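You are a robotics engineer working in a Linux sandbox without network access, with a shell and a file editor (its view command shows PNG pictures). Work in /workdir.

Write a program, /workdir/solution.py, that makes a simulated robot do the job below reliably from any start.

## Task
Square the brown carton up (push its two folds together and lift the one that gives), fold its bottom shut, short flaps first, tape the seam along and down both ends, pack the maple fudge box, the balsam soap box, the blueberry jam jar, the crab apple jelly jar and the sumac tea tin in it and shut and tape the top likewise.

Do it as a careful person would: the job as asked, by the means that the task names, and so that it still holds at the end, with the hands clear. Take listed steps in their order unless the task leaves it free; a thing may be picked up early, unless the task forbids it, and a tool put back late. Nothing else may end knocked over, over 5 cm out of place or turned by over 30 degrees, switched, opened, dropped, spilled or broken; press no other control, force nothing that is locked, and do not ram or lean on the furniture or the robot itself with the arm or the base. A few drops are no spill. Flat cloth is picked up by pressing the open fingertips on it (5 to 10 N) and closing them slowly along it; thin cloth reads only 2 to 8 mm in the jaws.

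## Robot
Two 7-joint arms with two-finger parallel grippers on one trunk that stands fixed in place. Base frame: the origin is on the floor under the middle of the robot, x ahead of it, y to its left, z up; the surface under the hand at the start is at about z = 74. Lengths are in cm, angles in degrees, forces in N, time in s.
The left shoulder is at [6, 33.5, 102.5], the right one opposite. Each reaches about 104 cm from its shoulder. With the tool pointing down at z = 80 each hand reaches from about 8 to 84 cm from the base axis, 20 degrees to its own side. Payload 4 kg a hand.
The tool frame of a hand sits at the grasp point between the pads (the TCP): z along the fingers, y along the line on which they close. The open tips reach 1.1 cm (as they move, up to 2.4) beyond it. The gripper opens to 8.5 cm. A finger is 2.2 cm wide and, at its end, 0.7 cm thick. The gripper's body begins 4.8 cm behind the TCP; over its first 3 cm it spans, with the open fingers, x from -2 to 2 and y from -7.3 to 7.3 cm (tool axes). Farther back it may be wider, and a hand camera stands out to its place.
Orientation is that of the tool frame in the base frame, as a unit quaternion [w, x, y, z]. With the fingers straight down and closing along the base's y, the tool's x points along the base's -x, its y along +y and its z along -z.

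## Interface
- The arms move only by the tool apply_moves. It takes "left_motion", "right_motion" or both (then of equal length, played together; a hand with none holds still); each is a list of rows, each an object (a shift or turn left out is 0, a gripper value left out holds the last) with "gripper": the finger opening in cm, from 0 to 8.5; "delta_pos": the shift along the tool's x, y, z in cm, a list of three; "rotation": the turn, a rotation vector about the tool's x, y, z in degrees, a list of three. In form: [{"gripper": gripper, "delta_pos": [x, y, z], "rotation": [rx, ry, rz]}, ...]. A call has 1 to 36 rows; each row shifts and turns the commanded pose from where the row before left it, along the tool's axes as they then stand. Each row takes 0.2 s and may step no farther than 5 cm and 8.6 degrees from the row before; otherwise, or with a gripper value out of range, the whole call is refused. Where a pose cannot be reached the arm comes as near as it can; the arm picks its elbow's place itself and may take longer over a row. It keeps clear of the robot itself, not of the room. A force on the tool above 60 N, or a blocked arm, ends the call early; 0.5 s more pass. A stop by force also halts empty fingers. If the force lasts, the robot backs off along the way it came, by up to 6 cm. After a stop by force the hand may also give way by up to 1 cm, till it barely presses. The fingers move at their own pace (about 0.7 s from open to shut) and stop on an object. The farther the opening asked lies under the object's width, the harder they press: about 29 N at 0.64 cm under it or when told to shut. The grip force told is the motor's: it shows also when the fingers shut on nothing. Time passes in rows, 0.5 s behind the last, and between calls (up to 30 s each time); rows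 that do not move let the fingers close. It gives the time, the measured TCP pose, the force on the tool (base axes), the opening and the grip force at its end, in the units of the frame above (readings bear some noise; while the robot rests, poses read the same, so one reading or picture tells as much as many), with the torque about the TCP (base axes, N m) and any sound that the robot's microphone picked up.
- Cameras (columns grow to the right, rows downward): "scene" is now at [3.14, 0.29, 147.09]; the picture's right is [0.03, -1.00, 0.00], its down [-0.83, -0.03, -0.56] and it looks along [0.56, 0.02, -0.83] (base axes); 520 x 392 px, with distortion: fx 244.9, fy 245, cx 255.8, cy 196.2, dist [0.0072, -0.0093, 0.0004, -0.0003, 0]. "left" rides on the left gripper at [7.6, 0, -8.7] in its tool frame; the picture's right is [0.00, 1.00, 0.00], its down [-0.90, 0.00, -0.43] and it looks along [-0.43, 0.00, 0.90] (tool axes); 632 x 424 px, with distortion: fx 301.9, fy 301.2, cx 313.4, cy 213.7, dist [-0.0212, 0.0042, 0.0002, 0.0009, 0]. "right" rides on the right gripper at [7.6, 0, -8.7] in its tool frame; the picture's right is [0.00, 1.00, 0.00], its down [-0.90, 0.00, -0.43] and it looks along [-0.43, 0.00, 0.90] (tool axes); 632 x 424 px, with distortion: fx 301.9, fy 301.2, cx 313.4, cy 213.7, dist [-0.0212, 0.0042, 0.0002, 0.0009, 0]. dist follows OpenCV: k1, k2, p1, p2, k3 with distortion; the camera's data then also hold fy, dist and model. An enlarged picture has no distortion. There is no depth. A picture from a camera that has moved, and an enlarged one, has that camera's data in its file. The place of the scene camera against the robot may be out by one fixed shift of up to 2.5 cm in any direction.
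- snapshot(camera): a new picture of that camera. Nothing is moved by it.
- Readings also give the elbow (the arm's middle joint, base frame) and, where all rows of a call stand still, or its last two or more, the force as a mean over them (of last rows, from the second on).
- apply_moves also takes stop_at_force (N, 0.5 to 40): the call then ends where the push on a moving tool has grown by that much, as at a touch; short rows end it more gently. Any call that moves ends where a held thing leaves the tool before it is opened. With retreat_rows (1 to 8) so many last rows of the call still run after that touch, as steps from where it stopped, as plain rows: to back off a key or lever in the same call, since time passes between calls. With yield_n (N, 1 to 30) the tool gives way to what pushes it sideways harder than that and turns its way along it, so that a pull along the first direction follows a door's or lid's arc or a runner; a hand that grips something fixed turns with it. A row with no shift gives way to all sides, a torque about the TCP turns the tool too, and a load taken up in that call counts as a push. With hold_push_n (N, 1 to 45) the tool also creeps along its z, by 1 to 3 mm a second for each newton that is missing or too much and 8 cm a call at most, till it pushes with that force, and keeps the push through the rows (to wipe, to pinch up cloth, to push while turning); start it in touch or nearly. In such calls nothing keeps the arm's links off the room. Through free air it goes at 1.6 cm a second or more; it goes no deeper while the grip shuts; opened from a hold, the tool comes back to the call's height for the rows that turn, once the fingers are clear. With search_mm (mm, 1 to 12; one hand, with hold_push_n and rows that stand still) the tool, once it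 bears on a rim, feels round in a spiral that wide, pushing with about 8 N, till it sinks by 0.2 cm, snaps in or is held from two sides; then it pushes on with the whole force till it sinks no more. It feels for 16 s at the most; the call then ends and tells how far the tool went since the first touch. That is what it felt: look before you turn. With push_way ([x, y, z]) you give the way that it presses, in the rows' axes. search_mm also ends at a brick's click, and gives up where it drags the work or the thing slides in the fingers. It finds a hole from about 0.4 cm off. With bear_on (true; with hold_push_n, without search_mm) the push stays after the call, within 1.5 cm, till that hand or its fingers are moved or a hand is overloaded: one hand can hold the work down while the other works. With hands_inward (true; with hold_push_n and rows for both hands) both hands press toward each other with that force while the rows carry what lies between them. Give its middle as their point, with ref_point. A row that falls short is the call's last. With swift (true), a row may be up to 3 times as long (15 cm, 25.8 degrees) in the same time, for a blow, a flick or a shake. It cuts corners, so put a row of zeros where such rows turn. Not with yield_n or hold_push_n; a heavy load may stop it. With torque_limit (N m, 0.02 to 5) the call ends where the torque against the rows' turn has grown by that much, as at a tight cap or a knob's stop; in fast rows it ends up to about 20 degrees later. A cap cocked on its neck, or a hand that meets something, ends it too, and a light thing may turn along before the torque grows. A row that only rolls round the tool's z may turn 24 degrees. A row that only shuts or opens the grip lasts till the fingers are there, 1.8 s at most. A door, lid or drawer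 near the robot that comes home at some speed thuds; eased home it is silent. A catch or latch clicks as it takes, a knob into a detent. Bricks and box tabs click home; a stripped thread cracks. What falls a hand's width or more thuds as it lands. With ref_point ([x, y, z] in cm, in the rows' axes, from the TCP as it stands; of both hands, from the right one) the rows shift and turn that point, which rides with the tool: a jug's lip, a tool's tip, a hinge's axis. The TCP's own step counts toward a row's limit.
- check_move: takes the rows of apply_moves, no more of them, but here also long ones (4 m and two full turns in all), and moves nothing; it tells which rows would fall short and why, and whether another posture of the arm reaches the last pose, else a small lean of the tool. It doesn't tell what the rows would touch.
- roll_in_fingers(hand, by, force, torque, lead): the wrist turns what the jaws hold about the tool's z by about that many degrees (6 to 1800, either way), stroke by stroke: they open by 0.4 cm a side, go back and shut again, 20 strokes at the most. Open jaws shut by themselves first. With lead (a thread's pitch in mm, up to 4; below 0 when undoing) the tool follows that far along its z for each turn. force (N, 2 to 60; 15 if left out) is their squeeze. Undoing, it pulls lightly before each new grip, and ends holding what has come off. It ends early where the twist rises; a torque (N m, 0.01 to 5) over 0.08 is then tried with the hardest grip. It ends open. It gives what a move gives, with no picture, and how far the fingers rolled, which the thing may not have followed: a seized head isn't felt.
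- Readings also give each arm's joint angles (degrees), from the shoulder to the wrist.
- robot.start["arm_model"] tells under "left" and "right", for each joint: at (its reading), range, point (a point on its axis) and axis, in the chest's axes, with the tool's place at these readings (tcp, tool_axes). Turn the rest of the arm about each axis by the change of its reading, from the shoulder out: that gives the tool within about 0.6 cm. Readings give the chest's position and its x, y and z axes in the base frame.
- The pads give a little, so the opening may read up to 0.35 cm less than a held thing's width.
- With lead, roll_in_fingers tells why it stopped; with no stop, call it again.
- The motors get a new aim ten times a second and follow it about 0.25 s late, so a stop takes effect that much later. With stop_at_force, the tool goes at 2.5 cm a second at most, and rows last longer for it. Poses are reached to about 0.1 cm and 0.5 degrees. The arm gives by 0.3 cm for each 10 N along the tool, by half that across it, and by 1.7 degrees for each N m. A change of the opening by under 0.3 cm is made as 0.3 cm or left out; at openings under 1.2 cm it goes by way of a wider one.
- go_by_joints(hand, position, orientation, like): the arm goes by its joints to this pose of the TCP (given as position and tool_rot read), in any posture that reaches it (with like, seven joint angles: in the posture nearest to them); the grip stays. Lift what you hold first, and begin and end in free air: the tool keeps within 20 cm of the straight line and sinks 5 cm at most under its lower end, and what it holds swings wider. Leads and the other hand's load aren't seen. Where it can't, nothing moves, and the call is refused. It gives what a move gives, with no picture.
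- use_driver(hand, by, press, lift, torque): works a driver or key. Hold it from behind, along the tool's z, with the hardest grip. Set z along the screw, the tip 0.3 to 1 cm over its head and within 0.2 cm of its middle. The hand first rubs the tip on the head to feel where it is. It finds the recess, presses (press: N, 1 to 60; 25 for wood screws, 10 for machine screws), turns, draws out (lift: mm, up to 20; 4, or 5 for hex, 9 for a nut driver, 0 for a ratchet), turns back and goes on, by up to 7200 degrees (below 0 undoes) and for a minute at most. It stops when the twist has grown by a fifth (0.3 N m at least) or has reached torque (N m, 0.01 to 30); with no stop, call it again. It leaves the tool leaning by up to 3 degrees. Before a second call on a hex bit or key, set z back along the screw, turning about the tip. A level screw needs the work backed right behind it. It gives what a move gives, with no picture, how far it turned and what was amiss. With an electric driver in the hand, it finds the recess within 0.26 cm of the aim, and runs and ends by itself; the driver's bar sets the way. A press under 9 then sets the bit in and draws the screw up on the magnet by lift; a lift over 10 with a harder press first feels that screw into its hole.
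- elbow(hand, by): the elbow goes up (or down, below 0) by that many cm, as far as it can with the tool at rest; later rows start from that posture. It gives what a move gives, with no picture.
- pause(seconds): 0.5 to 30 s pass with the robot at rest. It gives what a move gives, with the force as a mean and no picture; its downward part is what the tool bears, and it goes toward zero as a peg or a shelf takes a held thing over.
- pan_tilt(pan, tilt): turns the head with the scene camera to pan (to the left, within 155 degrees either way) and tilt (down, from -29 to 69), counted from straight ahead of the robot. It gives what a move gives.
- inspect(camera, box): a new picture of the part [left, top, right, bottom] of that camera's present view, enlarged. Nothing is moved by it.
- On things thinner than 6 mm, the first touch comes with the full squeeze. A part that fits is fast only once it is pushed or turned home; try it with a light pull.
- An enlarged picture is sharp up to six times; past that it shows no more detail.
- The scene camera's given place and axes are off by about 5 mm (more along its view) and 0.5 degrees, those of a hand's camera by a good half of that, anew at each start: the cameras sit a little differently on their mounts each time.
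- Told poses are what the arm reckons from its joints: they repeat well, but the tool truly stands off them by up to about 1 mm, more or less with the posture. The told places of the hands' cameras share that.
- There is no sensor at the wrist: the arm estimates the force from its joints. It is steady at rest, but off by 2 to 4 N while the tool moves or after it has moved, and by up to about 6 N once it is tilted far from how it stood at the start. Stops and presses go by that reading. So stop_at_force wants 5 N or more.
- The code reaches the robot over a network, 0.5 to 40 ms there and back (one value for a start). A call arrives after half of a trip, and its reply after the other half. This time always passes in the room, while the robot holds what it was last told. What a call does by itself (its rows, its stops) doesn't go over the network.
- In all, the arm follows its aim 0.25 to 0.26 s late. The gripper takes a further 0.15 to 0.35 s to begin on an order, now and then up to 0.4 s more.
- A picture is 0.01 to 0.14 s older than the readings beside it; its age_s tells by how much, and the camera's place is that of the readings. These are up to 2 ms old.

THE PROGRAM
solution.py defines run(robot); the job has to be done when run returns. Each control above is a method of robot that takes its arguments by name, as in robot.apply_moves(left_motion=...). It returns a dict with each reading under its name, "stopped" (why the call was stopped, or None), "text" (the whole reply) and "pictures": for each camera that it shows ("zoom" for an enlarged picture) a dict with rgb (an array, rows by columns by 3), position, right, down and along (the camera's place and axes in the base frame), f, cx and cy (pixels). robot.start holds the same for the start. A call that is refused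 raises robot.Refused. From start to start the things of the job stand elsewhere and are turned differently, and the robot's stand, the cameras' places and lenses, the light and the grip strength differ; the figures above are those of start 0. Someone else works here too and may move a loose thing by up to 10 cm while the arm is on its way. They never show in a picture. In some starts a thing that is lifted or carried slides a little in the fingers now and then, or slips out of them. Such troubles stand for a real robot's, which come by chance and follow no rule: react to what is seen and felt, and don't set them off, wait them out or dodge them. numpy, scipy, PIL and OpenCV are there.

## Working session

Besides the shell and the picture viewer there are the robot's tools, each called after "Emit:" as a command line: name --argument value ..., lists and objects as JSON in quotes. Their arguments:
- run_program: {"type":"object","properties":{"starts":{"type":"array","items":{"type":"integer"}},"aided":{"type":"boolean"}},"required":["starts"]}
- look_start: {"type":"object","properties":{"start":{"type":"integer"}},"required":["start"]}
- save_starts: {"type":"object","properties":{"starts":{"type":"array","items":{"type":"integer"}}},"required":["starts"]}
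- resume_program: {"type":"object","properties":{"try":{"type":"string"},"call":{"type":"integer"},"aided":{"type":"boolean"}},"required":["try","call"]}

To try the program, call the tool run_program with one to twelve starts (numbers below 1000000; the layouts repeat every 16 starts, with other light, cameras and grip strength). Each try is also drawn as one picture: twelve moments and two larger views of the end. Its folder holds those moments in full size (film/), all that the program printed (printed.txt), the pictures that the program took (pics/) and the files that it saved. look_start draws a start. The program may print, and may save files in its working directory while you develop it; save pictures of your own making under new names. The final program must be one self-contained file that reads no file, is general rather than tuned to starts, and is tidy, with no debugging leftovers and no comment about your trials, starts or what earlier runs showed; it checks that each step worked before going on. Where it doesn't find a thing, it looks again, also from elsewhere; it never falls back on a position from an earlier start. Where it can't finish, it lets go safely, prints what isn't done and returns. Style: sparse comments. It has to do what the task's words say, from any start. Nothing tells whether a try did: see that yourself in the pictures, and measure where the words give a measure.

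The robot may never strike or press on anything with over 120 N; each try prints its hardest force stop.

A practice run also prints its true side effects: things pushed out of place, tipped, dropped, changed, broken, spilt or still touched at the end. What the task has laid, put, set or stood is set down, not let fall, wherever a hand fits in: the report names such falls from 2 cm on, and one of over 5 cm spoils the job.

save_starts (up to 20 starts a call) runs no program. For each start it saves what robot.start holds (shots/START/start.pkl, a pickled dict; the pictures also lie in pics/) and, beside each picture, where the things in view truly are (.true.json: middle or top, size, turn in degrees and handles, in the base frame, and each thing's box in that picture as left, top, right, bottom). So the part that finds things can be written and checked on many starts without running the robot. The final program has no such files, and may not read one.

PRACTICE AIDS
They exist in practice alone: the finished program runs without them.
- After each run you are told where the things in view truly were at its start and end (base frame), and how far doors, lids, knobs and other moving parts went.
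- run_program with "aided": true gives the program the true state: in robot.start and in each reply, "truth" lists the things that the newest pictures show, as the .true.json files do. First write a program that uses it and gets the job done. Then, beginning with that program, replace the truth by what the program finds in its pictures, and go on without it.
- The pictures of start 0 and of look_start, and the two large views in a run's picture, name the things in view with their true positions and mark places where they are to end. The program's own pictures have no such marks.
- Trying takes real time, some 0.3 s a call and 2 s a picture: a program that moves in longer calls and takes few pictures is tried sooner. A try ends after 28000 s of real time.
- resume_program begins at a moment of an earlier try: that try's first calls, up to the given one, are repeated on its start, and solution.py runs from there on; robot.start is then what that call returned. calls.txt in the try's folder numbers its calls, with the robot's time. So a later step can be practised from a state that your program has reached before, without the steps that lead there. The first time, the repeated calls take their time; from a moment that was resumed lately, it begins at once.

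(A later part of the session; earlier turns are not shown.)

```bash
cd /workdir && cat src/a_kin.py src/b_hands.py
```

```text
"""Squares up a flat carton, shuts and tapes its bottom, packs five goods, shuts and tapes its top."""
import re
from collections import namedtuple

import cv2
import numpy as np
from scipy.optimize import least_squares
from scipy.spatial.transform import Rotation as Rot

A = np.array
X, Y, UP = np.eye(3)
HANDS = ('left', 'right')
SIDE = {'left': 1, 'right': -1}

TABLE = 74.0
# The carton: inside length and width, the height from flap hinge to flap hinge, the flaps and the card.
LONG, WIDE, TALL, FLAP, CARD = 24.0, 17.0, 10.2, 8.4, 0.33
HALF_LONG, HALF_WIDE = LONG / 2 + CARD, WIDE / 2 + CARD
ON_FLAPS, ON_BOTTOM = TABLE + FLAP + TALL + 0.1, TABLE + TALL + CARD / 2
# Length, width and height of the goods, in the order of packing.
GOODS = {'maple fudge box': (8.5, 5.0, 3.5), 'balsam soap box': (7.5, 4.8, 2.8), 'blueberry jam jar': (4.8, 4.8, 6.0),
         'crab apple jelly jar': (4.8, 4.8, 6.0), 'sumac tea tin': (5.1, 5.1, 6.2)}
# The tape gun, from the middle of its handle, x toward its nose and z up as it lies.
GUN_LEVEL = TABLE + 2.8
GUN_GRASP, GUN_HUB, GUN_ROLLER = A([4.6, 0, 0]), A([12.29, 2.62, 2.4]), A([22.94, -3.38, 0])
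# How far the tape goes down the end walls.
TAIL = 6.3


class Trouble(Exception):
    pass


class Miss(Trouble):
    """A trouble that has spoilt nothing, so that the step can be begun again."""


def sind(a):
    return np.sin(np.radians(a))


def cosd(a):
    return np.cos(np.radians(a))


def norm(v):
    return np.linalg.norm(v, axis=-1)


def unit(v):
    v = A(v, float)
    return v / norm(v)[..., None]


def wrap(a, period=360):
    return (a + period / 2) % period - period / 2


def rot(axis, deg):
    return Rot.from_rotvec(unit(axis) * np.radians(deg)).as_matrix()


def rotvec(R):
    return Rot.from_matrix(R).as_rotvec()


def frame(yaw):
    return A([cosd(yaw), sind(yaw), 0]), A([-sind(yaw), cosd(yaw), 0])


class Spot:
    """Where a thing stands: its middle c, its yaw, and its level axes s (ahead) and l (to the left)."""

    def __init__(self, c, yaw, lying=False):
        self.c, self.yaw, self.lying = A(c, float), float(yaw), lying
        self.s, self.l = frame(yaw)

    def at(self, s=0, l=0, z=0):
        return self.c + self.s * s + self.l * l + UP * z

    def local(self, p):
        return (A(p) - self.c) @ rot(UP, self.yaw)

    def toward(self, other, t):
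        return Spot(self.c + (other.c - self.c) * t, self.yaw + (other.yaw - self.yaw) * t)

    def near(self, other, cm, degrees):
        return norm((self.c - other.c)[:2]) < cm and abs(self.yaw - other.yaw) < degrees


def at_height(p, z):
    return A([p[0], p[1], z])


def outside(p, spot, half_s, half_l):
    """The level distance of points from a rectangle, below zero inside it."""
    out = np.abs(spot.local(p)[..., :2]) - [half_s, half_l]
    return norm(np.maximum(out, 0)) + np.minimum(out.max(axis=-1), 0)


def from_good(p, name, spot):
    length, width, _ = GOODS[name]
    if length == width:
        return norm(spot.local(p)[..., :2]) - width / 2
    return outside(p, spot, length / 2, width / 2)


def tool(z, x):
    """Tool axes with the fingers along z and the camera's side toward x."""
    z = unit(z)
    x = unit(x - z * (x @ z))
    return np.column_stack([x, np.cross(z, x), z])


def leaning(toward, deg):
    """Fingers down, the wrist leaning to the side that the camera is on."""
    return tool(-UP * cosd(deg) - toward * sind(deg), toward)


def tip_reach(gap):
    return 2.38 - 1.25 * (gap / 8.5) ** 2.4


def touching(p, n, R, gap):
    """The pose in which the fingertips rest at p on a surface with the normal n."""
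    return p + n * (1.1 * abs(R[:, 0] @ n) + (gap / 2 + 0.7) * abs(R[:, 1] @ n)) - R[:, 2] * tip_reach(gap), R


def shifted(pose, by):
    return pose[0] + by, pose[1]


def between(a, b, t):
    return a[0] + (b[0] - a[0]) * t, a[1] @ Rot.from_rotvec(rotvec(a[1].T @ b[1]) * t).as_matrix()


def steps(a, b, step, turn):
    n = max(norm(b[0] - a[0]) / step, np.degrees(norm(rotvec(a[1].T @ b[1]))) / turn)
    return max(1, int(np.ceil(n - 1e-6)))


def densify(poses, step=6, turn=14):
    out = [poses[0]]
    for a, b in zip(poses, poses[1:]):
        n = steps(a, b, step, turn)
        out += [between(a, b, (k + 1) / n) for k in range(n)]
    return out


class Arm:
    """Kinematics of one arm in the base frame, for many postures (rows of q, in radians) at once."""

    def __init__(self, start, hand):
        model = start['arm_model'][hand]
        chest, axes = A(start['chest position']), A(start['chest axes']).T
        self.side = SIDE[hand]
        self.at = np.radians(model['at'])
        self.low, self.high = np.radians(model['range']).T
        self.point = A(model['point']) @ axes.T + chest
        self.axis = unit(model['axis']) @ axes.T
        self.tcp = axes @ model['tcp'] + chest
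        self.axes = axes @ A(model['tool_axes']).T
        self.cross = [np.cross(np.eye(3), a) for a in self.axis]

    def forward(self, q):
        R, t = np.tile(np.eye(3), (len(q), 1, 1)), np.zeros((len(q), 3))
        points, axes = np.empty((2, len(q), 7, 3))
        for i, angle in enumerate((q - self.at).T[:, :, None, None]):
            points[:, i], axes[:, i] = R @ self.point[i] + t, R @ self.axis[i]
            K = self.cross[i]
            R = R @ (np.eye(3) + np.sin(angle) * K + (1 - np.cos(angle)) * (K @ K))
            t = points[:, i] - R @ self.point[i]
        return R @ self.tcp + t, R @ self.axes, points, axes

    def solve(self, pose, q, rounds):
        for _ in range(rounds):
            p, R, points, axes = self.forward(q)
            miss = np.hstack([(pose[0] - p) / 30, rotvec(pose[1] @ R.transpose(0, 2, 1))])
            size = norm(miss)
            if size.max() < 4e-3:
                break
            J = np.concatenate([np.cross(axes, p[:, None] - points) / 30, axes], axis=2)
            miss *= np.minimum(1, 0.5 / (size + 1e-9))[:, None]
            gain = np.linalg.solve(J.transpose(0, 2, 1) @ J + 2e-3 * np.eye(6), miss[..., None])
            q = np.clip(q + (J @ gain)[..., 0], self.low, self.high)
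        return q, size < 1e-2

    def strain(self, q):
        """Grows near the joints' ends, the table, the robot's middle and a stretched wrist."""
        _, _, points, _ = self.forward(q)
        room = np.degrees(np.minimum(q - self.low, self.high - q))
        elbow, wrist = points[:, 3], points[:, 5]
        cost = 4 * np.sum(np.maximum(0, 1 - room / [25, 25, 25, 15, 25, 20, 25]) ** 2, axis=1)
        cost += 6 * np.maximum(0, 1 - room.min(axis=1) / 5)
        cost += (np.maximum(0, 112 - elbow[:, 2]) / 12) ** 2
        cost += (np.maximum(0, 34 - self.side * elbow[:, 1]) / 14) ** 2
        cost += (np.maximum(0, 22 - norm(wrist[:, :2])) / 5) ** 2
        cost += np.maximum(0, 1 - np.abs(np.degrees(q[:, 5])) / 20) ** 2 * 2
        return cost + 0.05 * (q[:, 2] ** 2 + q[:, 4] ** 2) + 0.5 * (q[:, 1] < 0)

    def follow(self, poses, q):
        """The worst strain on the way through the poses, for each first posture."""
        worst = np.zeros(len(q))
        live = np.arange(len(q))
        for pose in densify(poses):
            q, ok = self.solve(pose, q, 6)
            worst[live[~ok]] = np.inf
            q, live = q[ok], live[ok]
            if not len(q):
                break
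            worst[live] = np.maximum(worst[live], self.strain(q))
        return worst

    def postures(self, pose):
        seeds = [[q1, 40, q3, 80, q5, q6, 0] for q1 in (-70, -35, 0, 35, 70) for q3 in (-70, -35, 0, 35, 70)
                 for q5, q6 in ((0, 70), (80, 60), (-80, 60), (0, -50), (80, -60), (-80, -60))]
        q = np.radians(seeds)
        _, R, _, axes = self.forward(q)
        spin = np.arctan2(np.sum(np.cross(R[..., 0], pose[1][:, 0]) * axes[:, 6], axis=1), R[..., 0] @ pose[1][:, 0])
        q[:, 6] = np.clip(spin, self.low[6], self.high[6])
        q, ok = self.solve(pose, q, 30)
        q = q[ok]
        return q[np.unique(np.round(q / 0.3), axis=0, return_index=True)[1]]


# Balls round a hand: x, y, z in tool axes and the radius.
HAND_BALLS = A([[0, 0, 0.5, 2], [0, 4, -0.3, 1.9], [0, -4, -0.3, 1.9], [0, 4.6, -5, 2.9], [0, -4.6, -5, 2.9],
                [0, 0, -11, 4.2], [8.2, 0, -9.8, 2.6], [4.5, 2, -15, 3.6], [4.5, -2, -15, 3.6],
                [-4.4, 0, -10, 2.3], [0, 0, -19, 4.5], [0, 0, -25, 4.7]])
BALL_RADII = np.r_[HAND_BALLS[:, 3], 5, 4.7, 4.7, 4.7, 6, 5, 5]
POSTS = (((6, 33.5), 107, 6), ((6, -33.5), 107, 6), ((0, 0), 150, 5))


class Hands:
    """Moves the hands through poses (position, axes) in the base frame, round the blocks that stand in the room."""

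    def __init__(self, robot):
        self.robot = robot
        self.now = robot.start
        self.arm = {h: Arm(robot.start, h) for h in HANDS}
        self.aim = {h: self.pose(h) for h in HANDS}
        self.blocks = {}
        self.heard = ''
        self.random = np.random.default_rng(0)

    def pose(self, hand):
        w, x, y, z = self.now[hand + '_tool_rot']
        return A(self.now[hand + '_position']), Rot.from_quat([x, y, z, w]).as_matrix()

    def force(self, hand):
        return A(self.now[hand + '_force'])

    def torque(self, hand):
        return A(self.now[hand + '_torque'])

    def gap(self, hand):
        return self.now[hand + '_finger_gap']

    def holds(self, hand):
        return self.now[hand + '_grip_force'] > 4 and self.gap(hand) > 0.15

    def joints(self, hand):
        return np.radians(self.now[hand + '_joint angles'])

    def take(self, reply):
        self.now = reply
        self.heard += str(reply.get('heard') or '')

    def settle(self, *hands):
        self.aim.update({h: self.pose(h) for h in hands})

    def paced(self, paths):
        """Splits the rows in which a joint would turn too fast to keep up."""
        q, out = {h: self.joints(h)[None] for h in paths}, {h: paths[h][:1] for h in paths}
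        for i in range(1, max(map(len, paths.values()))):
            q, before = {h: self.arm[h].solve(paths[h][i], q[h], 6)[0] for h in paths}, q
            n = min(4, 1 + int(max(np.abs(q[h] - before[h]).max() for h in paths) / np.radians(9)))
            for h in paths:
                out[h] += [between(paths[h][i - 1], paths[h][i], (k + 1) / n) for k in range(n)]
        return out

    def move(self, step=3.5, turn=8.0, grip=None, rest=0, laden=False, **options):
        """left and right are a pose or equally long lists of poses. False if the move was cut short."""
        paths = {h: options.pop(h) for h in HANDS if h in options}
        paths = {h: [p] if isinstance(p, tuple) else list(p) for h, p in paths.items()}
        grip = grip or {}
        dense = {h: [self.aim[h]] for h in HANDS if h in paths or h in grip}
        for i in range(max(map(len, paths.values()), default=0)):
            legs = {h: (dense[h][-1], paths[h][i] if h in paths else dense[h][-1]) for h in dense}
            n = max(steps(a, b, step, turn) for a, b in legs.values())
            for h, (a, b) in legs.items():
                dense[h] += [between(a, b, (k + 1) / n) for k in range(n)]
        todo = {h: poses[1:] + poses[-1:] * rest for h, poses in (self.paced(dense) if laden else dense).items()}
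        first = next(iter(todo))
        false_alarms = 0
        while todo[first]:
            rows = {}
            for h in todo:
                poses = [self.aim[h]] + todo[h][:36]
                rows[h + '_motion'] = [{'delta_pos': (a[1].T @ (b[0] - a[0])).tolist(),
                                        'rotation': np.degrees(rotvec(a[1].T @ b[1])).tolist()}
                                       for a, b in zip(poses, poses[1:])]
                if h in grip:
                    rows[h + '_motion'][0]['gripper'] = float(grip[h])
            self.take(self.robot.apply_moves(**rows, **options))
            stopped = self.now['stopped']
            if not stopped and not any('out of reach' in key for key in self.now):
                self.aim.update({h: todo[h][:36][-1] for h in todo})
                todo = {h: todo[h][36:] for h in todo}
                continue
            self.settle(*(HANDS if stopped else todo))
            false_alarms += 1
            if 'left the tool' not in (stopped or '') or false_alarms > 4 \
                    or laden and any(h + ' hand' in stopped for h in todo):
                return False
            # Letting go of what a hand only pressed on counts as losing it: carry on from the row reached.
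            row = int(re.search(r'row (\d+)', stopped + ' row 1').group(1)) - 1
            todo = {h: todo[h][min(row, len(todo[h]) - 1):] for h in todo}
            n = max(steps(self.aim[h], todo[h][0], step, turn) for h in todo)
            todo = {h: [between(self.aim[h], todo[h][0], k / n) for k in range(1, n)] + todo[h] for h in todo}
        return True

    def go(self, **how):
        if not self.move(**how):
            raise Trouble('a move was cut short: %s' % (self.now['stopped'] or 'out of reach'))

    def grip(self, **gaps):
        self.move(grip=gaps, rest=1)

    def bear(self, hand, newtons):
        """Presses straight down and keeps pressing. Gives the height of the TCP."""
        way = self.aim[hand][1].T @ -UP
        self.move(**{hand: self.aim[hand]}, rest=5, hold_push_n=newtons, bear_on=True, push_way=way.tolist())
        self.settle(hand)
        return self.pose(hand)[0][2]

    def lift_off(self, hand, by=2.5):
        self.go(**{hand: shifted(self.pose(hand), UP * by)}, step=0.8)
        self.settle(hand)

    def feel_down(self, hand, way):
        """Follows the way down until what the hand holds rests on something; a touch has to repeat to count."""
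        touched = np.inf
        while True:
            rest = [pose for pose in way[:-1] if pose[0][2] < self.aim[hand][0][2] - 0.1] + way[-1:]
            through = self.move(**{hand: rest}, step=1.2, stop_at_force=7, laden=True)
            height = self.pose(hand)[0][2] - way[-1][0][2]
            if through or not self.holds(hand) or not 1.3 < height < touched - 0.8:
                return height
            touched = height

    def back_off(self, *hands):
        self.settle(*hands)
        for hand in hands:
            if self.gap(hand) < 1:
                self.grip(**{hand: 2.5})
            p, R = self.aim[hand]
            if p[2] < 102:
                back = p - R[:, 2] * 2
                self.move(**{hand: [(back, R), (at_height(back, min(104, p[2] + 12)), R)]}, step=2)
        self.park(*hands)

    def balls(self, hand, q):
        p, R, points, _ = self.arm[hand].forward(q)
        shoulder, elbow, wrist = points[:, 1], points[:, 3], points[:, 5]
        links = [wrist + (elbow - wrist) * t for t in (0, 0.25, 0.5, 0.75, 1)]
        links += [elbow + (shoulder - elbow) * t for t in (0.25, 0.5)]
        hand_balls = p[:, None] + HAND_BALLS[:, :3] @ R.transpose(0, 2, 1)
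        return np.concatenate([hand_balls, np.stack(links, axis=1)], axis=1)

    def from_blocks(self, p, only=None):
        gaps = [np.full(np.shape(p)[:-1], 99.0)]
        for centre, axes, half in (block for name, block in self.blocks.items() if only in (None, name)):
            out = np.abs((p - centre) @ axes) - half
            gaps.append(norm(np.maximum(out, 0)) + np.minimum(out.max(axis=-1), 0))
        return np.min(gaps, axis=0)

    def room_at(self, pose):
        return (self.from_blocks(pose[0] + HAND_BALLS[:, :3] @ pose[1].T) - HAND_BALLS[:, 3]).min()

    def clearance(self, hand, q):
        balls = self.balls(hand, q)
        gaps = [balls[..., 2] - TABLE - 6.5, self.from_blocks(balls)]
        for foot, top, radius in POSTS:
            gap = np.hypot(norm(balls[..., :2] - foot), np.maximum(balls[..., 2] - top, 0)) - radius
            gap[:, -2:] = 99
            gaps.append(gap)
        other = HANDS[1 - HANDS.index(hand)]
        others = self.balls(other, self.joints(other)[None])[0]
        gaps.append((norm(balls[:, :, None] - others) - BALL_RADII).min(axis=-1))
        return (np.min(gaps, axis=0) - BALL_RADII).min(axis=-1)

    def rate(self, hand, poses):
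        """The postures at the first pose from which all the poses can be reached, and their costs, best first."""
        arm, now = self.arm[hand], self.joints(hand)[None]
        near, ok = arm.solve(poses[0], now, 30)
        q = np.vstack([near[ok], arm.postures(poses[0])])
        if not len(q):
            return q, np.empty(0)
        cost = arm.follow(poses, q) + 0.06 * np.abs(q - now).sum(axis=1)
        order = np.argsort(cost)[:np.isfinite(cost).sum()]
        return q[order], cost[order]

    def cost(self, hand, poses):
        return min(self.rate(hand, poses)[1], default=np.inf)

    def route(self, hand, goal, direct):
        """Postures to go through by the joints, or None."""
        arm, start = self.arm[hand], self.joints(hand)
        at_start, at_goal = self.clearance(hand, A([start, goal]))
        t = np.linspace(0, 1, 25)

        def free(a, b, at_a, at_b):
            a, b = np.broadcast_arrays(np.atleast_2d(a), np.atleast_2d(b))
            q = a[:, None] + (b - a)[:, None] * t[:, None]
            wanted = np.minimum(3, np.minimum(at_a - 0.4 + 6 * t, at_b - 0.4 + 6 * (1 - t)))
            return (self.clearance(hand, q.reshape(-1, 7)).reshape(len(q), -1) >= wanted).all(axis=1)

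        if direct and free(start, goal, at_start, at_goal)[0]:
            return [goal]
        for spread in (0.15, 0.3, 0.5, 0.8):
            vias = start + (goal - start) * self.random.uniform(0, 1, (120, 1))
            vias = np.clip(vias + self.random.normal(0, spread, vias.shape), arm.low + 0.1, arm.high - 0.1)
            vias = vias[self.clearance(hand, vias) > 4]
            if len(vias):
                vias = vias[free(start, vias, at_start, 9)]
            if len(vias):
                vias = vias[free(vias, goal, 9, at_goal)]
            if len(vias):
                return [vias[np.argmin(norm(vias - start) + norm(vias - goal))], goal]
        return None

    def swing(self, hand, q, pose=None):
        p, R = pose or (part[0] for part in self.arm[hand].forward(q[None])[:2])
        x, y, z, w = Rot.from_matrix(R).as_quat().tolist()
        self.take(self.robot.go_by_joints(hand=hand, position=p.tolist(), orientation=[w, x, y, z],
                                          like=np.degrees(q).tolist()))
        self.settle(hand)
        if self.now['stopped']:
            raise Trouble('the %s arm met something on its way' % hand)

    def straight(self, hand, poses, strain):
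        """A clear way in straight lines to the first pose that strains the arm little more, or None."""
        arm, start, goal = self.arm[hand], self.aim[hand], poses[0]
        for level in (0, 100, 106):
            vias = [(at_height(p, max(level, p[2])), R) for p, R in (between(start, goal, t) for t in (0.15, 0.85))]
            way = densify([start] + vias * (level > 0) + [goal], 4.5, 8.4)
            q = [self.joints(hand)[None]]
            for pose in way[1:]:
                step, ok = arm.solve(pose, q[-1], 6)
                if not ok[0]:
                    break
                q.append(step)
            else:
                q = np.vstack(q)
                room, row = self.clearance(hand, q), np.arange(len(q))
                wanted = np.minimum(3, np.minimum(room[0] + row / 2, room[-1] + row[::-1] / 2) - 0.7)
                if (room >= wanted).all() and arm.strain(q[1:]).max() < max(3, arm.strain(q[:1])[0]) \
                        and arm.follow(poses, q[-1:])[0] < strain + 0.5:
                    return way[1:]
        return None

    def travel(self, hand, poses, gap=None):
        """Takes an empty hand to the first pose, in a posture from which it can go on through the others."""
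        if gap is not None and abs(gap - self.gap(hand)) > 0.3:
            self.grip(**{hand: gap})
        goals, costs = self.rate(hand, poses)
        way = len(goals) and self.straight(hand, poses, costs[0])
        if way and self.move(**{hand: way}, step=4.6, turn=8.5):
            return
        if way and self.now['stopped']:
            raise Trouble('the %s arm met something on its way' % hand)
        for attempt, goal in enumerate(np.repeat(goals[:4], 2, axis=0)):
            route = self.route(hand, goal, direct=attempt % 2 == 0)
            try:
                for i, b in enumerate(route or []):
                    a = self.joints(hand)
                    n = max(1, int(np.ceil(np.max(np.abs(b - a) / np.radians([50] * 4 + [70, 60, 200])))))
                    for k in range(1, n + 1):
                        self.swing(hand, a + (b - a) * k / n, poses[0] if (i, k) == (len(route) - 1, n) else None)
            except self.robot.Refused:
                continue
            if route:
                return
        raise Trouble('the %s hand finds no way to its work' % hand)

    def park(self, *hands):
        for hand in hands:
            p = A([34, SIDE[hand] * 45, 103.0])
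            if norm(self.pose(hand)[0] - p) > 2:
                x = self.aim[hand][1][:, 0]
                self.travel(hand, [(p, leaning(unit(at_height(x, 0) - 0.3 * X), 0))])
```

```bash
cd /workdir && cat src/c_eyes.py
```

```text
def prism(outline, low, high):
    return A([[x, y, z] for x, y in outline for z in (low, high)])


def oblong(half_s, half_l, s=0.0):
    return [(s + a * half_s, b * half_l) for a in (-1, 1) for b in (-1, 1)]


def circle(radius, centre=(0, 0)):
    return [(centre[0] + radius * cosd(a), centre[1] + radius * sind(a)) for a in range(0, 360, 12)]


def over(value, level, width):
    return np.clip((value - level) / width + 0.5, 0, 1)


# A shape is its tint, the corners of its convex parts of that tint, and further outlines that show as edges.
def good_shape(name, on_card=False):
    length, width, height = GOODS[name]
    tint = ('cream', 'green', 'purple', 'red', 'other')[list(GOODS).index(name)]
    if 'jar' in name:
        return tint, [prism(circle(2.1), height - 1.3, height)], []
    if 'tin' in name and on_card:
        return 'grey', [prism(circle(2.2), height, height)], []
    base = circle(width / 2) if length == width else oblong(length / 2, width / 2)
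    body, top = prism(base, 0, height), prism(base, height, height)
    return (tint, [top], [body]) if tint == 'cream' else (tint, [body], [top])


def lying_shape(name):
    """A round good on its side, with its lid toward s."""
    _, width, height = GOODS[name]
    lid, body = prism(circle(width / 2), height - 1.1, height), prism(circle(width / 2), 0, height - 1.1)
    parts = body, lid
    if 'jar' in name:
        parts = prism(circle(2.1), height - 1.1, height), prism(circle(2.3), 0.3, height - 1.9)
    tinted, shiny = ((corners - UP * height / 2) @ rot(Y, -90) + UP * width / 2 for corners in parts)
    return good_shape(name)[0], [tinted], [shiny]


def carton_shape(half_s, half_l, low, high, shear, lying):
    """Folded card springs back, so the carton is never quite square."""
    skew = np.outer(UP, Y) if lying else np.outer(Y, X)
    corners = prism(oblong(half_s - 0.23, half_l - 0.15), low, high)
    return 'card', [corners + corners @ skew * sind(shear)], []


FLAT_SHAPE = 'card', [A([[s, l, z] for s in (-13.5, 13.5) for l, z in (
    (20.2, 0), (20.2, 0.75), (3.5, 1.4), (-3.5, 0), (-20.2, 0.65), (-20.2, 1.4))])], []
GUN_SHAPE = 'red', [prism(oblong(6.35, 1.05), -1.2, 1.2), prism(circle(3.55, GUN_HUB), 2.4, 2.4)], []
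LEAFLET_SHAPE = 'other', [A([[s, l, z] for l in (-21, 21) for s, z in ((0, 0), (19.3, 26.5))])], []


class View:
    """A picture with its camera; colours are taken relative to the grey of the table."""

    def __init__(self, picture, shift=0.0, turn=0.0):
        self.position = rot(UP, turn) @ picture['position'] + shift
        self.axes = rot(UP, turn) @ np.column_stack([picture['right'], picture['down'], picture['along']])
        self.focal = A([picture['f'], picture.get('fy', picture['f'])])
        self.centre = A([picture['cx'], picture['cy']])
        self.dist = picture.get('dist', np.zeros(5))
        logs = np.log(cv2.GaussianBlur(picture['rgb'].astype(np.float32), (0, 0), 0.8) + 8)
        self.size = A(logs.shape[1::-1])
        table = self.project(A([[[x, y, TABLE] for x in range(35, 67)] for y in range(-75, 37)]))
        pixels = self.sample(logs, table)[self.shows(table)]
        grey = pixels[(np.ptp(pixels, axis=1) < 0.32) & (np.abs(pixels.mean(axis=1) - 4.85) < 0.7)]
        self.tone = logs - (np.median(grey, axis=0) if len(grey) > 50 else np.float32(5))
        r, g, b = self.tone.transpose(2, 0, 1)
        bright, warm, green = (r + g + b) / 3, r - b, g - (r + b) / 2
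        lit, unlike_card = over(logs.max(axis=2), 3.9, 0.3), over(r - g - 2.5 * (g - b), 0, 0.2)
        self.tints = {'card': lit * over(warm, 0.3, 0.3) * over(green, -0.15, 0.1),
                      'red': lit * over(-green, 0.1, 0.12) * over(warm, 0.17, 0.14) * unlike_card,
                      'purple': lit * over(-green, 0.14, 0.16) * over(-warm - 0.3 * green, -0.05, 0.1),
                      'green': lit * over(green, 0.08, 0.1) * over(g - r, 0.02, 0.06),
                      'cream': over(bright + warm, 0.22, 0.2) * over(-np.hypot(warm, 2 * green), -0.4, 0.1),
                      'grey': over(-warm, -0.25, 0.2) * over(bright, -0.8, 0.3),
                      'other': np.maximum(over(np.hypot(warm, 2 * green), 0.14, 0.14), over(bright, 0.17, 0.15)),
                      'table': (np.hypot(warm, 2 * green) < 0.12) * over(-np.abs(bright), -0.3, 0.1)}

    def project(self, p):
        d = (p - self.position) @ self.axes
        x, y = np.moveaxis(d[..., :2] / np.maximum(d[..., 2:], 1), -1, 0)
        k1, k2, p1, p2, _ = self.dist
        rr = np.minimum(x * x + y * y, 3)
        k = 1 + rr * (k1 + rr * k2)
        bent = x * k + 2 * p1 * x * y + p2 * (rr + 2 * x * x), y * k + 2 * p2 * x * y + p1 * (rr + 2 * y * y)
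        return (np.stack(bent, axis=-1) * self.focal + self.centre).astype(np.float32)

    def shows(self, pixels):
        return np.all((pixels > 2) & (pixels < self.size - 3), axis=-1)

    def sample(self, image, pixels):
        return cv2.remap(image, pixels.astype(np.float32), None, cv2.INTER_LINEAR, borderMode=cv2.BORDER_REPLICATE)

    def outline(self, corners, spot, count):
        """Points on the outline of a convex part as seen from here, and its outward normals in the picture."""
        pixels = self.project(spot.c + corners @ rot(UP, spot.yaw).T)
        ring = cv2.convexHull(pixels, returnPoints=False)[:, 0]
        sides = pixels[np.roll(ring, -1)] - pixels[ring]
        ends = np.r_[0, np.cumsum(norm(sides))]
        marks = (np.arange(count) + 0.5) / count * ends[-1]
        side = np.searchsorted(ends, marks) - 1
        part = (marks - ends[side]) / norm(sides)[side]
        points = corners[ring[side]] + (corners[np.roll(ring, -1)[side]] - corners[ring[side]]) * part[:, None]
        return points, unit(sides[side])[:, ::-1] * [1, -1]

    def match(self, shape, spot, shifts, turn, blur):
        """How well the shape's outline parts its tint from the rest, for the spot turned and shifted; up to 1."""
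        tint, parts, edges = shape
        spot = Spot(spot.c, spot.yaw + turn)
        apart = max(1.6, blur * self.focal[0] / norm(spot.c - self.position))
        score = 0
        for i, corners in enumerate(parts + edges):
            points, normals = self.outline(corners, spot, 120 if tint == 'card' else 48)
            pixels = self.project(spot.c + points @ rot(UP, spot.yaw).T + shifts[:, None])
            inner, outer = pixels - normals * apart, pixels + normals * apart
            step = norm(self.sample(self.tone, inner) - self.sample(self.tone, outer))
            step = step / (step + 0.25)
            if i < len(parts):
                inner, outer = self.sample(self.tints[tint], inner), self.sample(self.tints[tint], outer)
                step = 0.7 * (inner - outer) + 0.5 * step * np.maximum(inner, 0.3)
            score = score + (step * self.shows(pixels)).mean(axis=-1) * (1 if i < len(parts) else 0.5)
        return score / (len(parts) + 0.5 * len(edges))


def fit(views, shape, seeds, reach, swing, allowed=None, depth=0.0):
    """The spot within reach and swing of a seed where the shape matches best, and its score.

    With depth, the shape may also move that far along the line of sight.
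    """
    size = max(np.ptp(np.vstack(shape[1]), axis=0)[:2]) / 2
    first = min(max(1.0, size / 8), max(reach, 0.5) / 2)

    def search(spot, step, n, turns, deep):
        ray = unit(spot.c - views[0].position)
        grid = np.arange(-n, n + 1) * step
        shifts = A([[x, y, 0] for x in grid for y in grid])[:, None] + np.outer(np.unique([-deep, 0, deep]), ray)
        shifts = shifts.reshape(-1, 3)
        scores = A([sum(view.match(shape, spot, shifts, turn, 0.75 * step) for view in views) for turn in turns])
        if allowed:
            scores = scores - 9 * ~allowed(spot.c + shifts)
        i, k = np.unravel_index(np.argmax(scores), scores.shape)
        return scores[i, k], Spot(spot.c + shifts[k], spot.yaw + turns[i])

    turn = min(swing, np.degrees(1.2 * first / size))
    turns = np.arange(-np.ceil(swing / turn), np.ceil(swing / turn) + 1) * turn if swing else [0]
    coarse = sorted((search(seed, first, int(np.ceil(reach / first)), turns, 0) for seed in seeds), key=lambda f: -f[0])
    fine = []
    for _, spot in coarse[:5]:
        for scale in 0.65 ** np.arange(1, 10):
            turns = np.unique(np.arange(-2, 3) * turn * scale)
            score, spot = search(spot, first * scale, 2, turns, depth * scale)
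        fine.append((spot, score))
    return max(fine, key=lambda f: f[1])


def fit_lying(view, shape, seeds, reach, allowed):
    """The outline leaves in doubt which end is which; the glints on the glass or the metal lid tell."""
    _, (tinted,), (shiny,) = shape
    band = (shiny[::2] + shiny[1::2]) / 2
    band = band[None, band[:, 2] > 3.2]

    def glints(spot):
        return view.sample(view.tone, view.project(spot.c + band @ rot(UP, spot.yaw).T)).mean(axis=-1).std()

    first, _ = fit([view], shape, seeds, reach, 180, allowed)
    ways = first, Spot(first.at(2 * tinted[:, 0].mean()), first.yaw + 180)
    return max((fit([view], shape, [way], 0.8, 15, allowed) for way in ways), key=lambda f: f[1] + glints(f[0]))


def tiles(xs, ys, z=TABLE, yaw=0):
    return [Spot([x, y, z], yaw) for x in xs for y in ys]


def border(views, inward, nearest, farthest, span):
    """The table's border that faces against the yaw inward, as a spot on it whose s points onto the table."""
    depths = np.arange(nearest - 3, farthest + 3, 0.5)
    found = []
    for turn in range(-6, 7):
        line = Spot([0, 0, TABLE], inward + turn)
        grid = line.c + depths[:, None, None] * line.s + np.arange(*span)[:, None] * line.l
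        table = np.max([view.sample(view.tints['table'].astype(np.float32), pixels) * view.shows(pixels)
                        for view in views for pixels in [view.project(grid)]], axis=0).mean(axis=1)
        rise = np.convolve(table, [1, 2, 2, 2, 0, -2, -2, -2, -1], 'valid')
        found.append((rise.max(), Spot(line.at(depths[rise.argmax() + 4]), line.yaw)))
    return max(found, key=lambda f: f[0])[1]


class Eyes:
    """Finds things by their shapes. What it cannot find, it gives as None."""

    def __init__(self, robot, hands):
        self.robot, self.hands = robot, hands
        self.shift = {camera: np.zeros(3) for camera in HANDS + ('scene',)}
        self.turn, self.pan = 0.0, None

    def face(self, pan):
        if pan != self.pan:
            self.pan = pan
            self.robot.pan_tilt(pan=pan, tilt=57)
            self.wide()

    def seek(self, look, what):
        """Looks again with the head turned where the first look fails."""
        for pan in (-5, 12, -22):
            self.face(pan)
            found = look()
            if found:
                break
        self.face(-5)
        if not found:
            raise Miss(what + ' is not to be seen')
        return found

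    def from_hand(self, hand):
        return View(self.robot.snapshot(camera=hand)['pictures'][hand], self.hands.pose(hand)[1] @ self.shift[hand])

    def wide(self):
        self.picture = self.robot.snapshot(camera='scene')['pictures']['scene']
        return View(self.picture, self.shift['scene'], self.turn)

    def close_up(self, spot, half_s, half_l, top):
        view = View(self.picture, self.shift['scene'], self.turn)
        corners = at_height(spot.c, 0) + prism(oblong(half_s, half_l), TABLE, top) @ rot(UP, spot.yaw).T
        pixels = view.project(corners)
        low = np.clip(pixels.min(axis=0), 0, view.size - 60)
        high = np.clip(pixels.max(axis=0), low + 60, view.size)
        reply = self.robot.inspect(camera='scene', box=[int(v) for v in (*low, *high)])
        return View(reply['pictures']['zoom'], self.shift['scene'], self.turn)

    @staticmethod
    def sure(found, least=0.35):
        return found[0] if found[1] > least else None

    def flat_from_above(self, depth=0.0):
        spot, _ = fit([self.wide()], FLAT_SHAPE, tiles(range(30, 71, 12), range(-40, 9, 12)), 6, 35)
        return self.sure(fit([self.close_up(spot, 18, 25, TABLE)], FLAT_SHAPE, [spot], 1.5, 2, depth=depth))

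    def measure_hand_camera(self, hand, flat):
        """Rolling the hand by half a turn reverses what its camera is off by. Gives the carton's true place."""
        hands = self.hands
        side = flat.l * SIDE[hand]
        options = []
        for lean in (5, 20, 35):
            z = -UP * cosd(lean) - side * sind(lean)
            for way in (1, -1):
                for end in (1, -1):
                    R = tool(z, end * flat.s)
                    poses = [(flat.c + S @ [3, 0, -29], S) for a in range(0, 181, 20) for S in [R @ rot(UP, way * a)]]
                    room = min(map(hands.room_at, poses))
                    options.append((hands.cost(hand, poses) + lean / 20 + max(0, 3 - room), poses))
        poses = min(options, key=lambda option: option[0])[1]
        hands.travel(hand, poses, gap=8.5)
        self.shift[hand] = np.zeros(3)
        rows, seen = [], []
        for i in range(2):
            if i:
                hands.go(**{hand: poses[1:]}, turn=8.5)
            seen.append(self.sure(fit([self.from_hand(hand)], FLAT_SHAPE, [flat], 4, 4, depth=0.8), 0.3))
            rows.append(np.column_stack([X, Y, -hands.pose(hand)[1]]))
        hands.park(hand)
        if None in seen:
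            return None
        x, y, *shift = np.linalg.lstsq(np.vstack(rows), np.hstack([s.c - UP * TABLE for s in seen]), rcond=None)[0]
        self.shift[hand] = A(shift)
        return Spot([x, y, TABLE], (seen[0].yaw + seen[1].yaw) / 2)

    def measure_cameras(self):
        """All the cameras sit a little off their told places. The flat carton shows by how much."""
        self.shift['scene'], self.turn = np.zeros(3), 0.0
        before = self.flat_from_above(2.2)
        if not before:
            return None
        left, right = (self.measure_hand_camera(h, Spot(at_height(before.c, TABLE), before.yaw)) for h in HANDS)
        after = self.flat_from_above(2.2)
        if not (left and right and after and after.near(before, 0.5, 1) and left.near(right, 0.7, 2)):
            return None
        flat, seen = left.toward(right, 0.5), before.toward(after, 0.5)
        self.turn = flat.yaw - seen.yaw
        self.shift['scene'] = flat.c - rot(UP, self.turn) @ seen.c
        return flat

    def leaflet(self):
        return self.sure(fit([self.wide()], LEAFLET_SHAPE, tiles(range(58, 95, 12), range(-40, 21, 12)), 6, 25), 0.3)

    def borders(self, things):
        views = [self.wide(), self.from_hand('left')]
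        x, y = A([spot.c[:2] for spot in things]).T
        return border(views, 0, 10, x.min(), (-40, 35)), border(views, -90, -75, -y.max(), (20, 70))

    def goods(self, names):
        """What the head does not see, the left hand looks for from above."""
        found = dict.fromkeys(names)
        for place in (None, (40, 25), (55, 5), (35, 0)):
            missing = sorted((name for name in names if not found[name]), key=lambda name: 'tin' in name)
            if missing and place:
                self.hands.travel('left', [(A([*place, 106.0]), leaning(-X, 0))], gap=8.5)
            if missing:
                view = self.from_hand('left') if place else self.close_up(Spot([46, 15, TABLE], 0), 32, 32, TABLE + 6)
            for name in missing:
                found[name] = self.find_good(view, name, tiles(range(20, 78, 10), range(-12, 50, 10)), 5, found)
        if not all(found.values()):
            raise Trouble('the %s is not to be seen' % next(name for name in names if not found[name]))
        return found

    def find_good(self, view, name, seeds, reach, others, least=0.54):
        def allowed(p):
            gaps = [norm((p - spot.c)[:, :2]) - 4.5 for other, spot in others.items() if spot and other != name]
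            return np.min(gaps + [self.hands.from_blocks(p)], axis=0) > 0

        found = fit([view], good_shape(name), seeds, reach, 90 * ('box' in name), allowed)
        if 'box' not in name and found[1] < 0.75:
            spot, score = fit_lying(view, lying_shape(name), seeds, reach, allowed)
            if score > max(found[1] + 0.05, 0.47):
                return Spot(spot.c, spot.yaw, True)
        return self.sure(found, least)

    def good(self, name, goods):
        prior = goods[name]
        seeds = [Spot(prior.at(s, l), prior.yaw) for s in (-8, 0, 8) for l in (-8, 0, 8)]
        found = self.find_good(self.from_hand('left'), name, seeds, 4, goods, 0.47)
        period = 360 if prior.lying or found and found.lying else 180
        return found and Spot(found.c, prior.yaw + wrap(found.yaw - prior.yaw, period), found.lying)

    def in_carton(self, name, box, others):
        def allowed(p):
            gaps = [from_good(p, other, spot) - 1.5 for other, spot in others.items()]
            return np.min(gaps + [-1.5 - outside(p, box, LONG / 2, WIDE / 2)], axis=0) > 0

        seeds = [Spot(at_height(box.at(s, l), TABLE + 0.5), box.yaw) for s in (-7, 0, 7) for l in (-3.5, 3.5)]
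        view = self.from_hand('left')
        return self.sure(fit([view], good_shape(name, True), seeds, 3.5, 90 * ('box' in name), allowed))

    def flat(self, prior):
        views = [self.from_hand(hand) for hand in HANDS]
        return self.sure(fit(views, FLAT_SHAPE, [prior], 3, 5), 0.6)

    def gun_from_above(self):
        seeds = tiles(range(16, 81, 10), range(-84, -10, 10), GUN_LEVEL)
        return self.sure(fit([self.wide(), self.from_hand('right')], GUN_SHAPE, seeds, 5, 180), 0.6)

    def gun(self, prior):
        return self.sure(fit([self.from_hand('right')], GUN_SHAPE, [prior], 4, 12), 0.55)

    def carton(self, prior, half_s, half_l, top, lying=False):
        """The best match near the prior, and its score."""
        shapes = [carton_shape(half_s, half_l, TABLE - prior.c[2], top - prior.c[2], shear, lying)
                  for shear in range(-6, 7, 2)]
        spot, _ = fit([self.close_up(prior, half_s + 13, half_l + 13, top)], shapes[3], [prior], 12, 35)
        view = self.close_up(spot, half_s + 4, half_l + 4, top)
        spot, score = max((fit([view], shape, [spot], 1.5, 3, depth=1.5) for shape in shapes), key=lambda f: f[1])
        ray = spot.c - view.position
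        return Spot(spot.c + ray * (prior.c[2] - spot.c[2]) / ray[2], spot.yaw), score

    def taped(self, box):
        """The head sees the seam and the near wall, the right hand the far wall."""
        def shows(view, line):
            tones = view.sample(view.tone, view.project(A([line + box.l * l for l in (-4.2, -1, 1, 4.2)])))
            steps = np.diff(tones, axis=0)[::2]
            return np.mean(norm(steps - 0.8 * steps.mean(axis=-1, keepdims=True)).min(axis=0) > 0.1) > 0.8

        far, near = (A([box.at(end * HALF_LONG, 0, -down) for down in np.linspace(1, 4.5, 12)]) for end in (1, -1))
        seam = A([box.at(s, 0, CARD / 2) for s in range(-11, 12)])
        peek = box.at(HALF_LONG + 3, 0, 3.5), leaning(box.s, 0)
        view = self.close_up(box, HALF_LONG + 2, HALF_WIDE + 2, box.c[2])
        self.hands.travel('right', [shifted(peek, UP * 5), peek], gap=8.5)
        self.hands.go(right=peek)
        whole = shows(self.from_hand('right'), far) and shows(view, seam) and shows(view, near)
        self.hands.back_off('right')
        return whole

    def gun_in_hand(self):
        """The hub's shift in the gun's axes and its turn about the closing line, from the dark ring round it."""
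        view, (p, R) = self.from_hand('right'), self.hands.pose('right')
        axes = R @ leaning(X, 0).T
        view.position, view.axes = (view.position - p) @ axes + GUN_GRASP - GUN_HUB, axes.T @ view.axes
        ring = A([[cosd(a), sind(a), 0] for a in range(0, 360, 4)])

        def pixels(slip, points):
            return view.project(slip[:3] + points @ rot(Y, slip[3]).T)

        def red_inside(slip):
            inner, outer = (pixels(slip, ring[None] * radius) for radius in (3.35, 3.85))
            red = view.tints['red']
            return np.mean((view.sample(red, inner) - view.sample(red, outer)) * view.shows(outer))

        slip = max((A([x, 0, z, turn]) for x in np.arange(-1.5, 3.5, 0.25) for z in np.arange(-3.5, 2, 0.25)
                    for turn in (-10, 5, 20)), key=red_inside)
        dark = cv2.morphologyEx(view.tone.max(axis=2), cv2.MORPH_BLACKHAT, np.ones((19, 19), np.uint8))
        for span in (0.5, 0.3, 0.15):
            across = pixels(slip, ring[:, None] * np.linspace(3.6 - span, 3.6 + span, 61)[:, None])
            depth = view.sample(dark, across) * view.shows(across).all(axis=1)[:, None]
            seen = depth.max(axis=1) > 0.3
            if seen.sum() < 20:
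                return None
            weight = np.maximum(depth - 0.6 * depth.max(axis=1, keepdims=True), 0)[seen, :, None]
            marks, points = (across[seen] * weight).sum(axis=1) / weight.sum(axis=1), ring[seen] * 3.6
            normals = unit(pixels(slip, points @ rot(UP, 1)) - pixels(slip, points))[:, ::-1] * [1, -1]

            def misses(slip):
                return np.r_[((pixels(slip, points) - marks) * normals).sum(axis=1), slip[1]]

            def slopes(slip):
                return A([(misses(slip + d) - misses(slip)) / d.max() for d in np.diag([0.02, 0.02, 0.02, 0.3])]).T

            slip = least_squares(misses, slip, slopes, loss='soft_l1', x_scale=[1, 1, 1, 10]).x
        return slip * [1, 0, 1, 1] if np.median(np.abs(misses(slip))) < 1 else None
```

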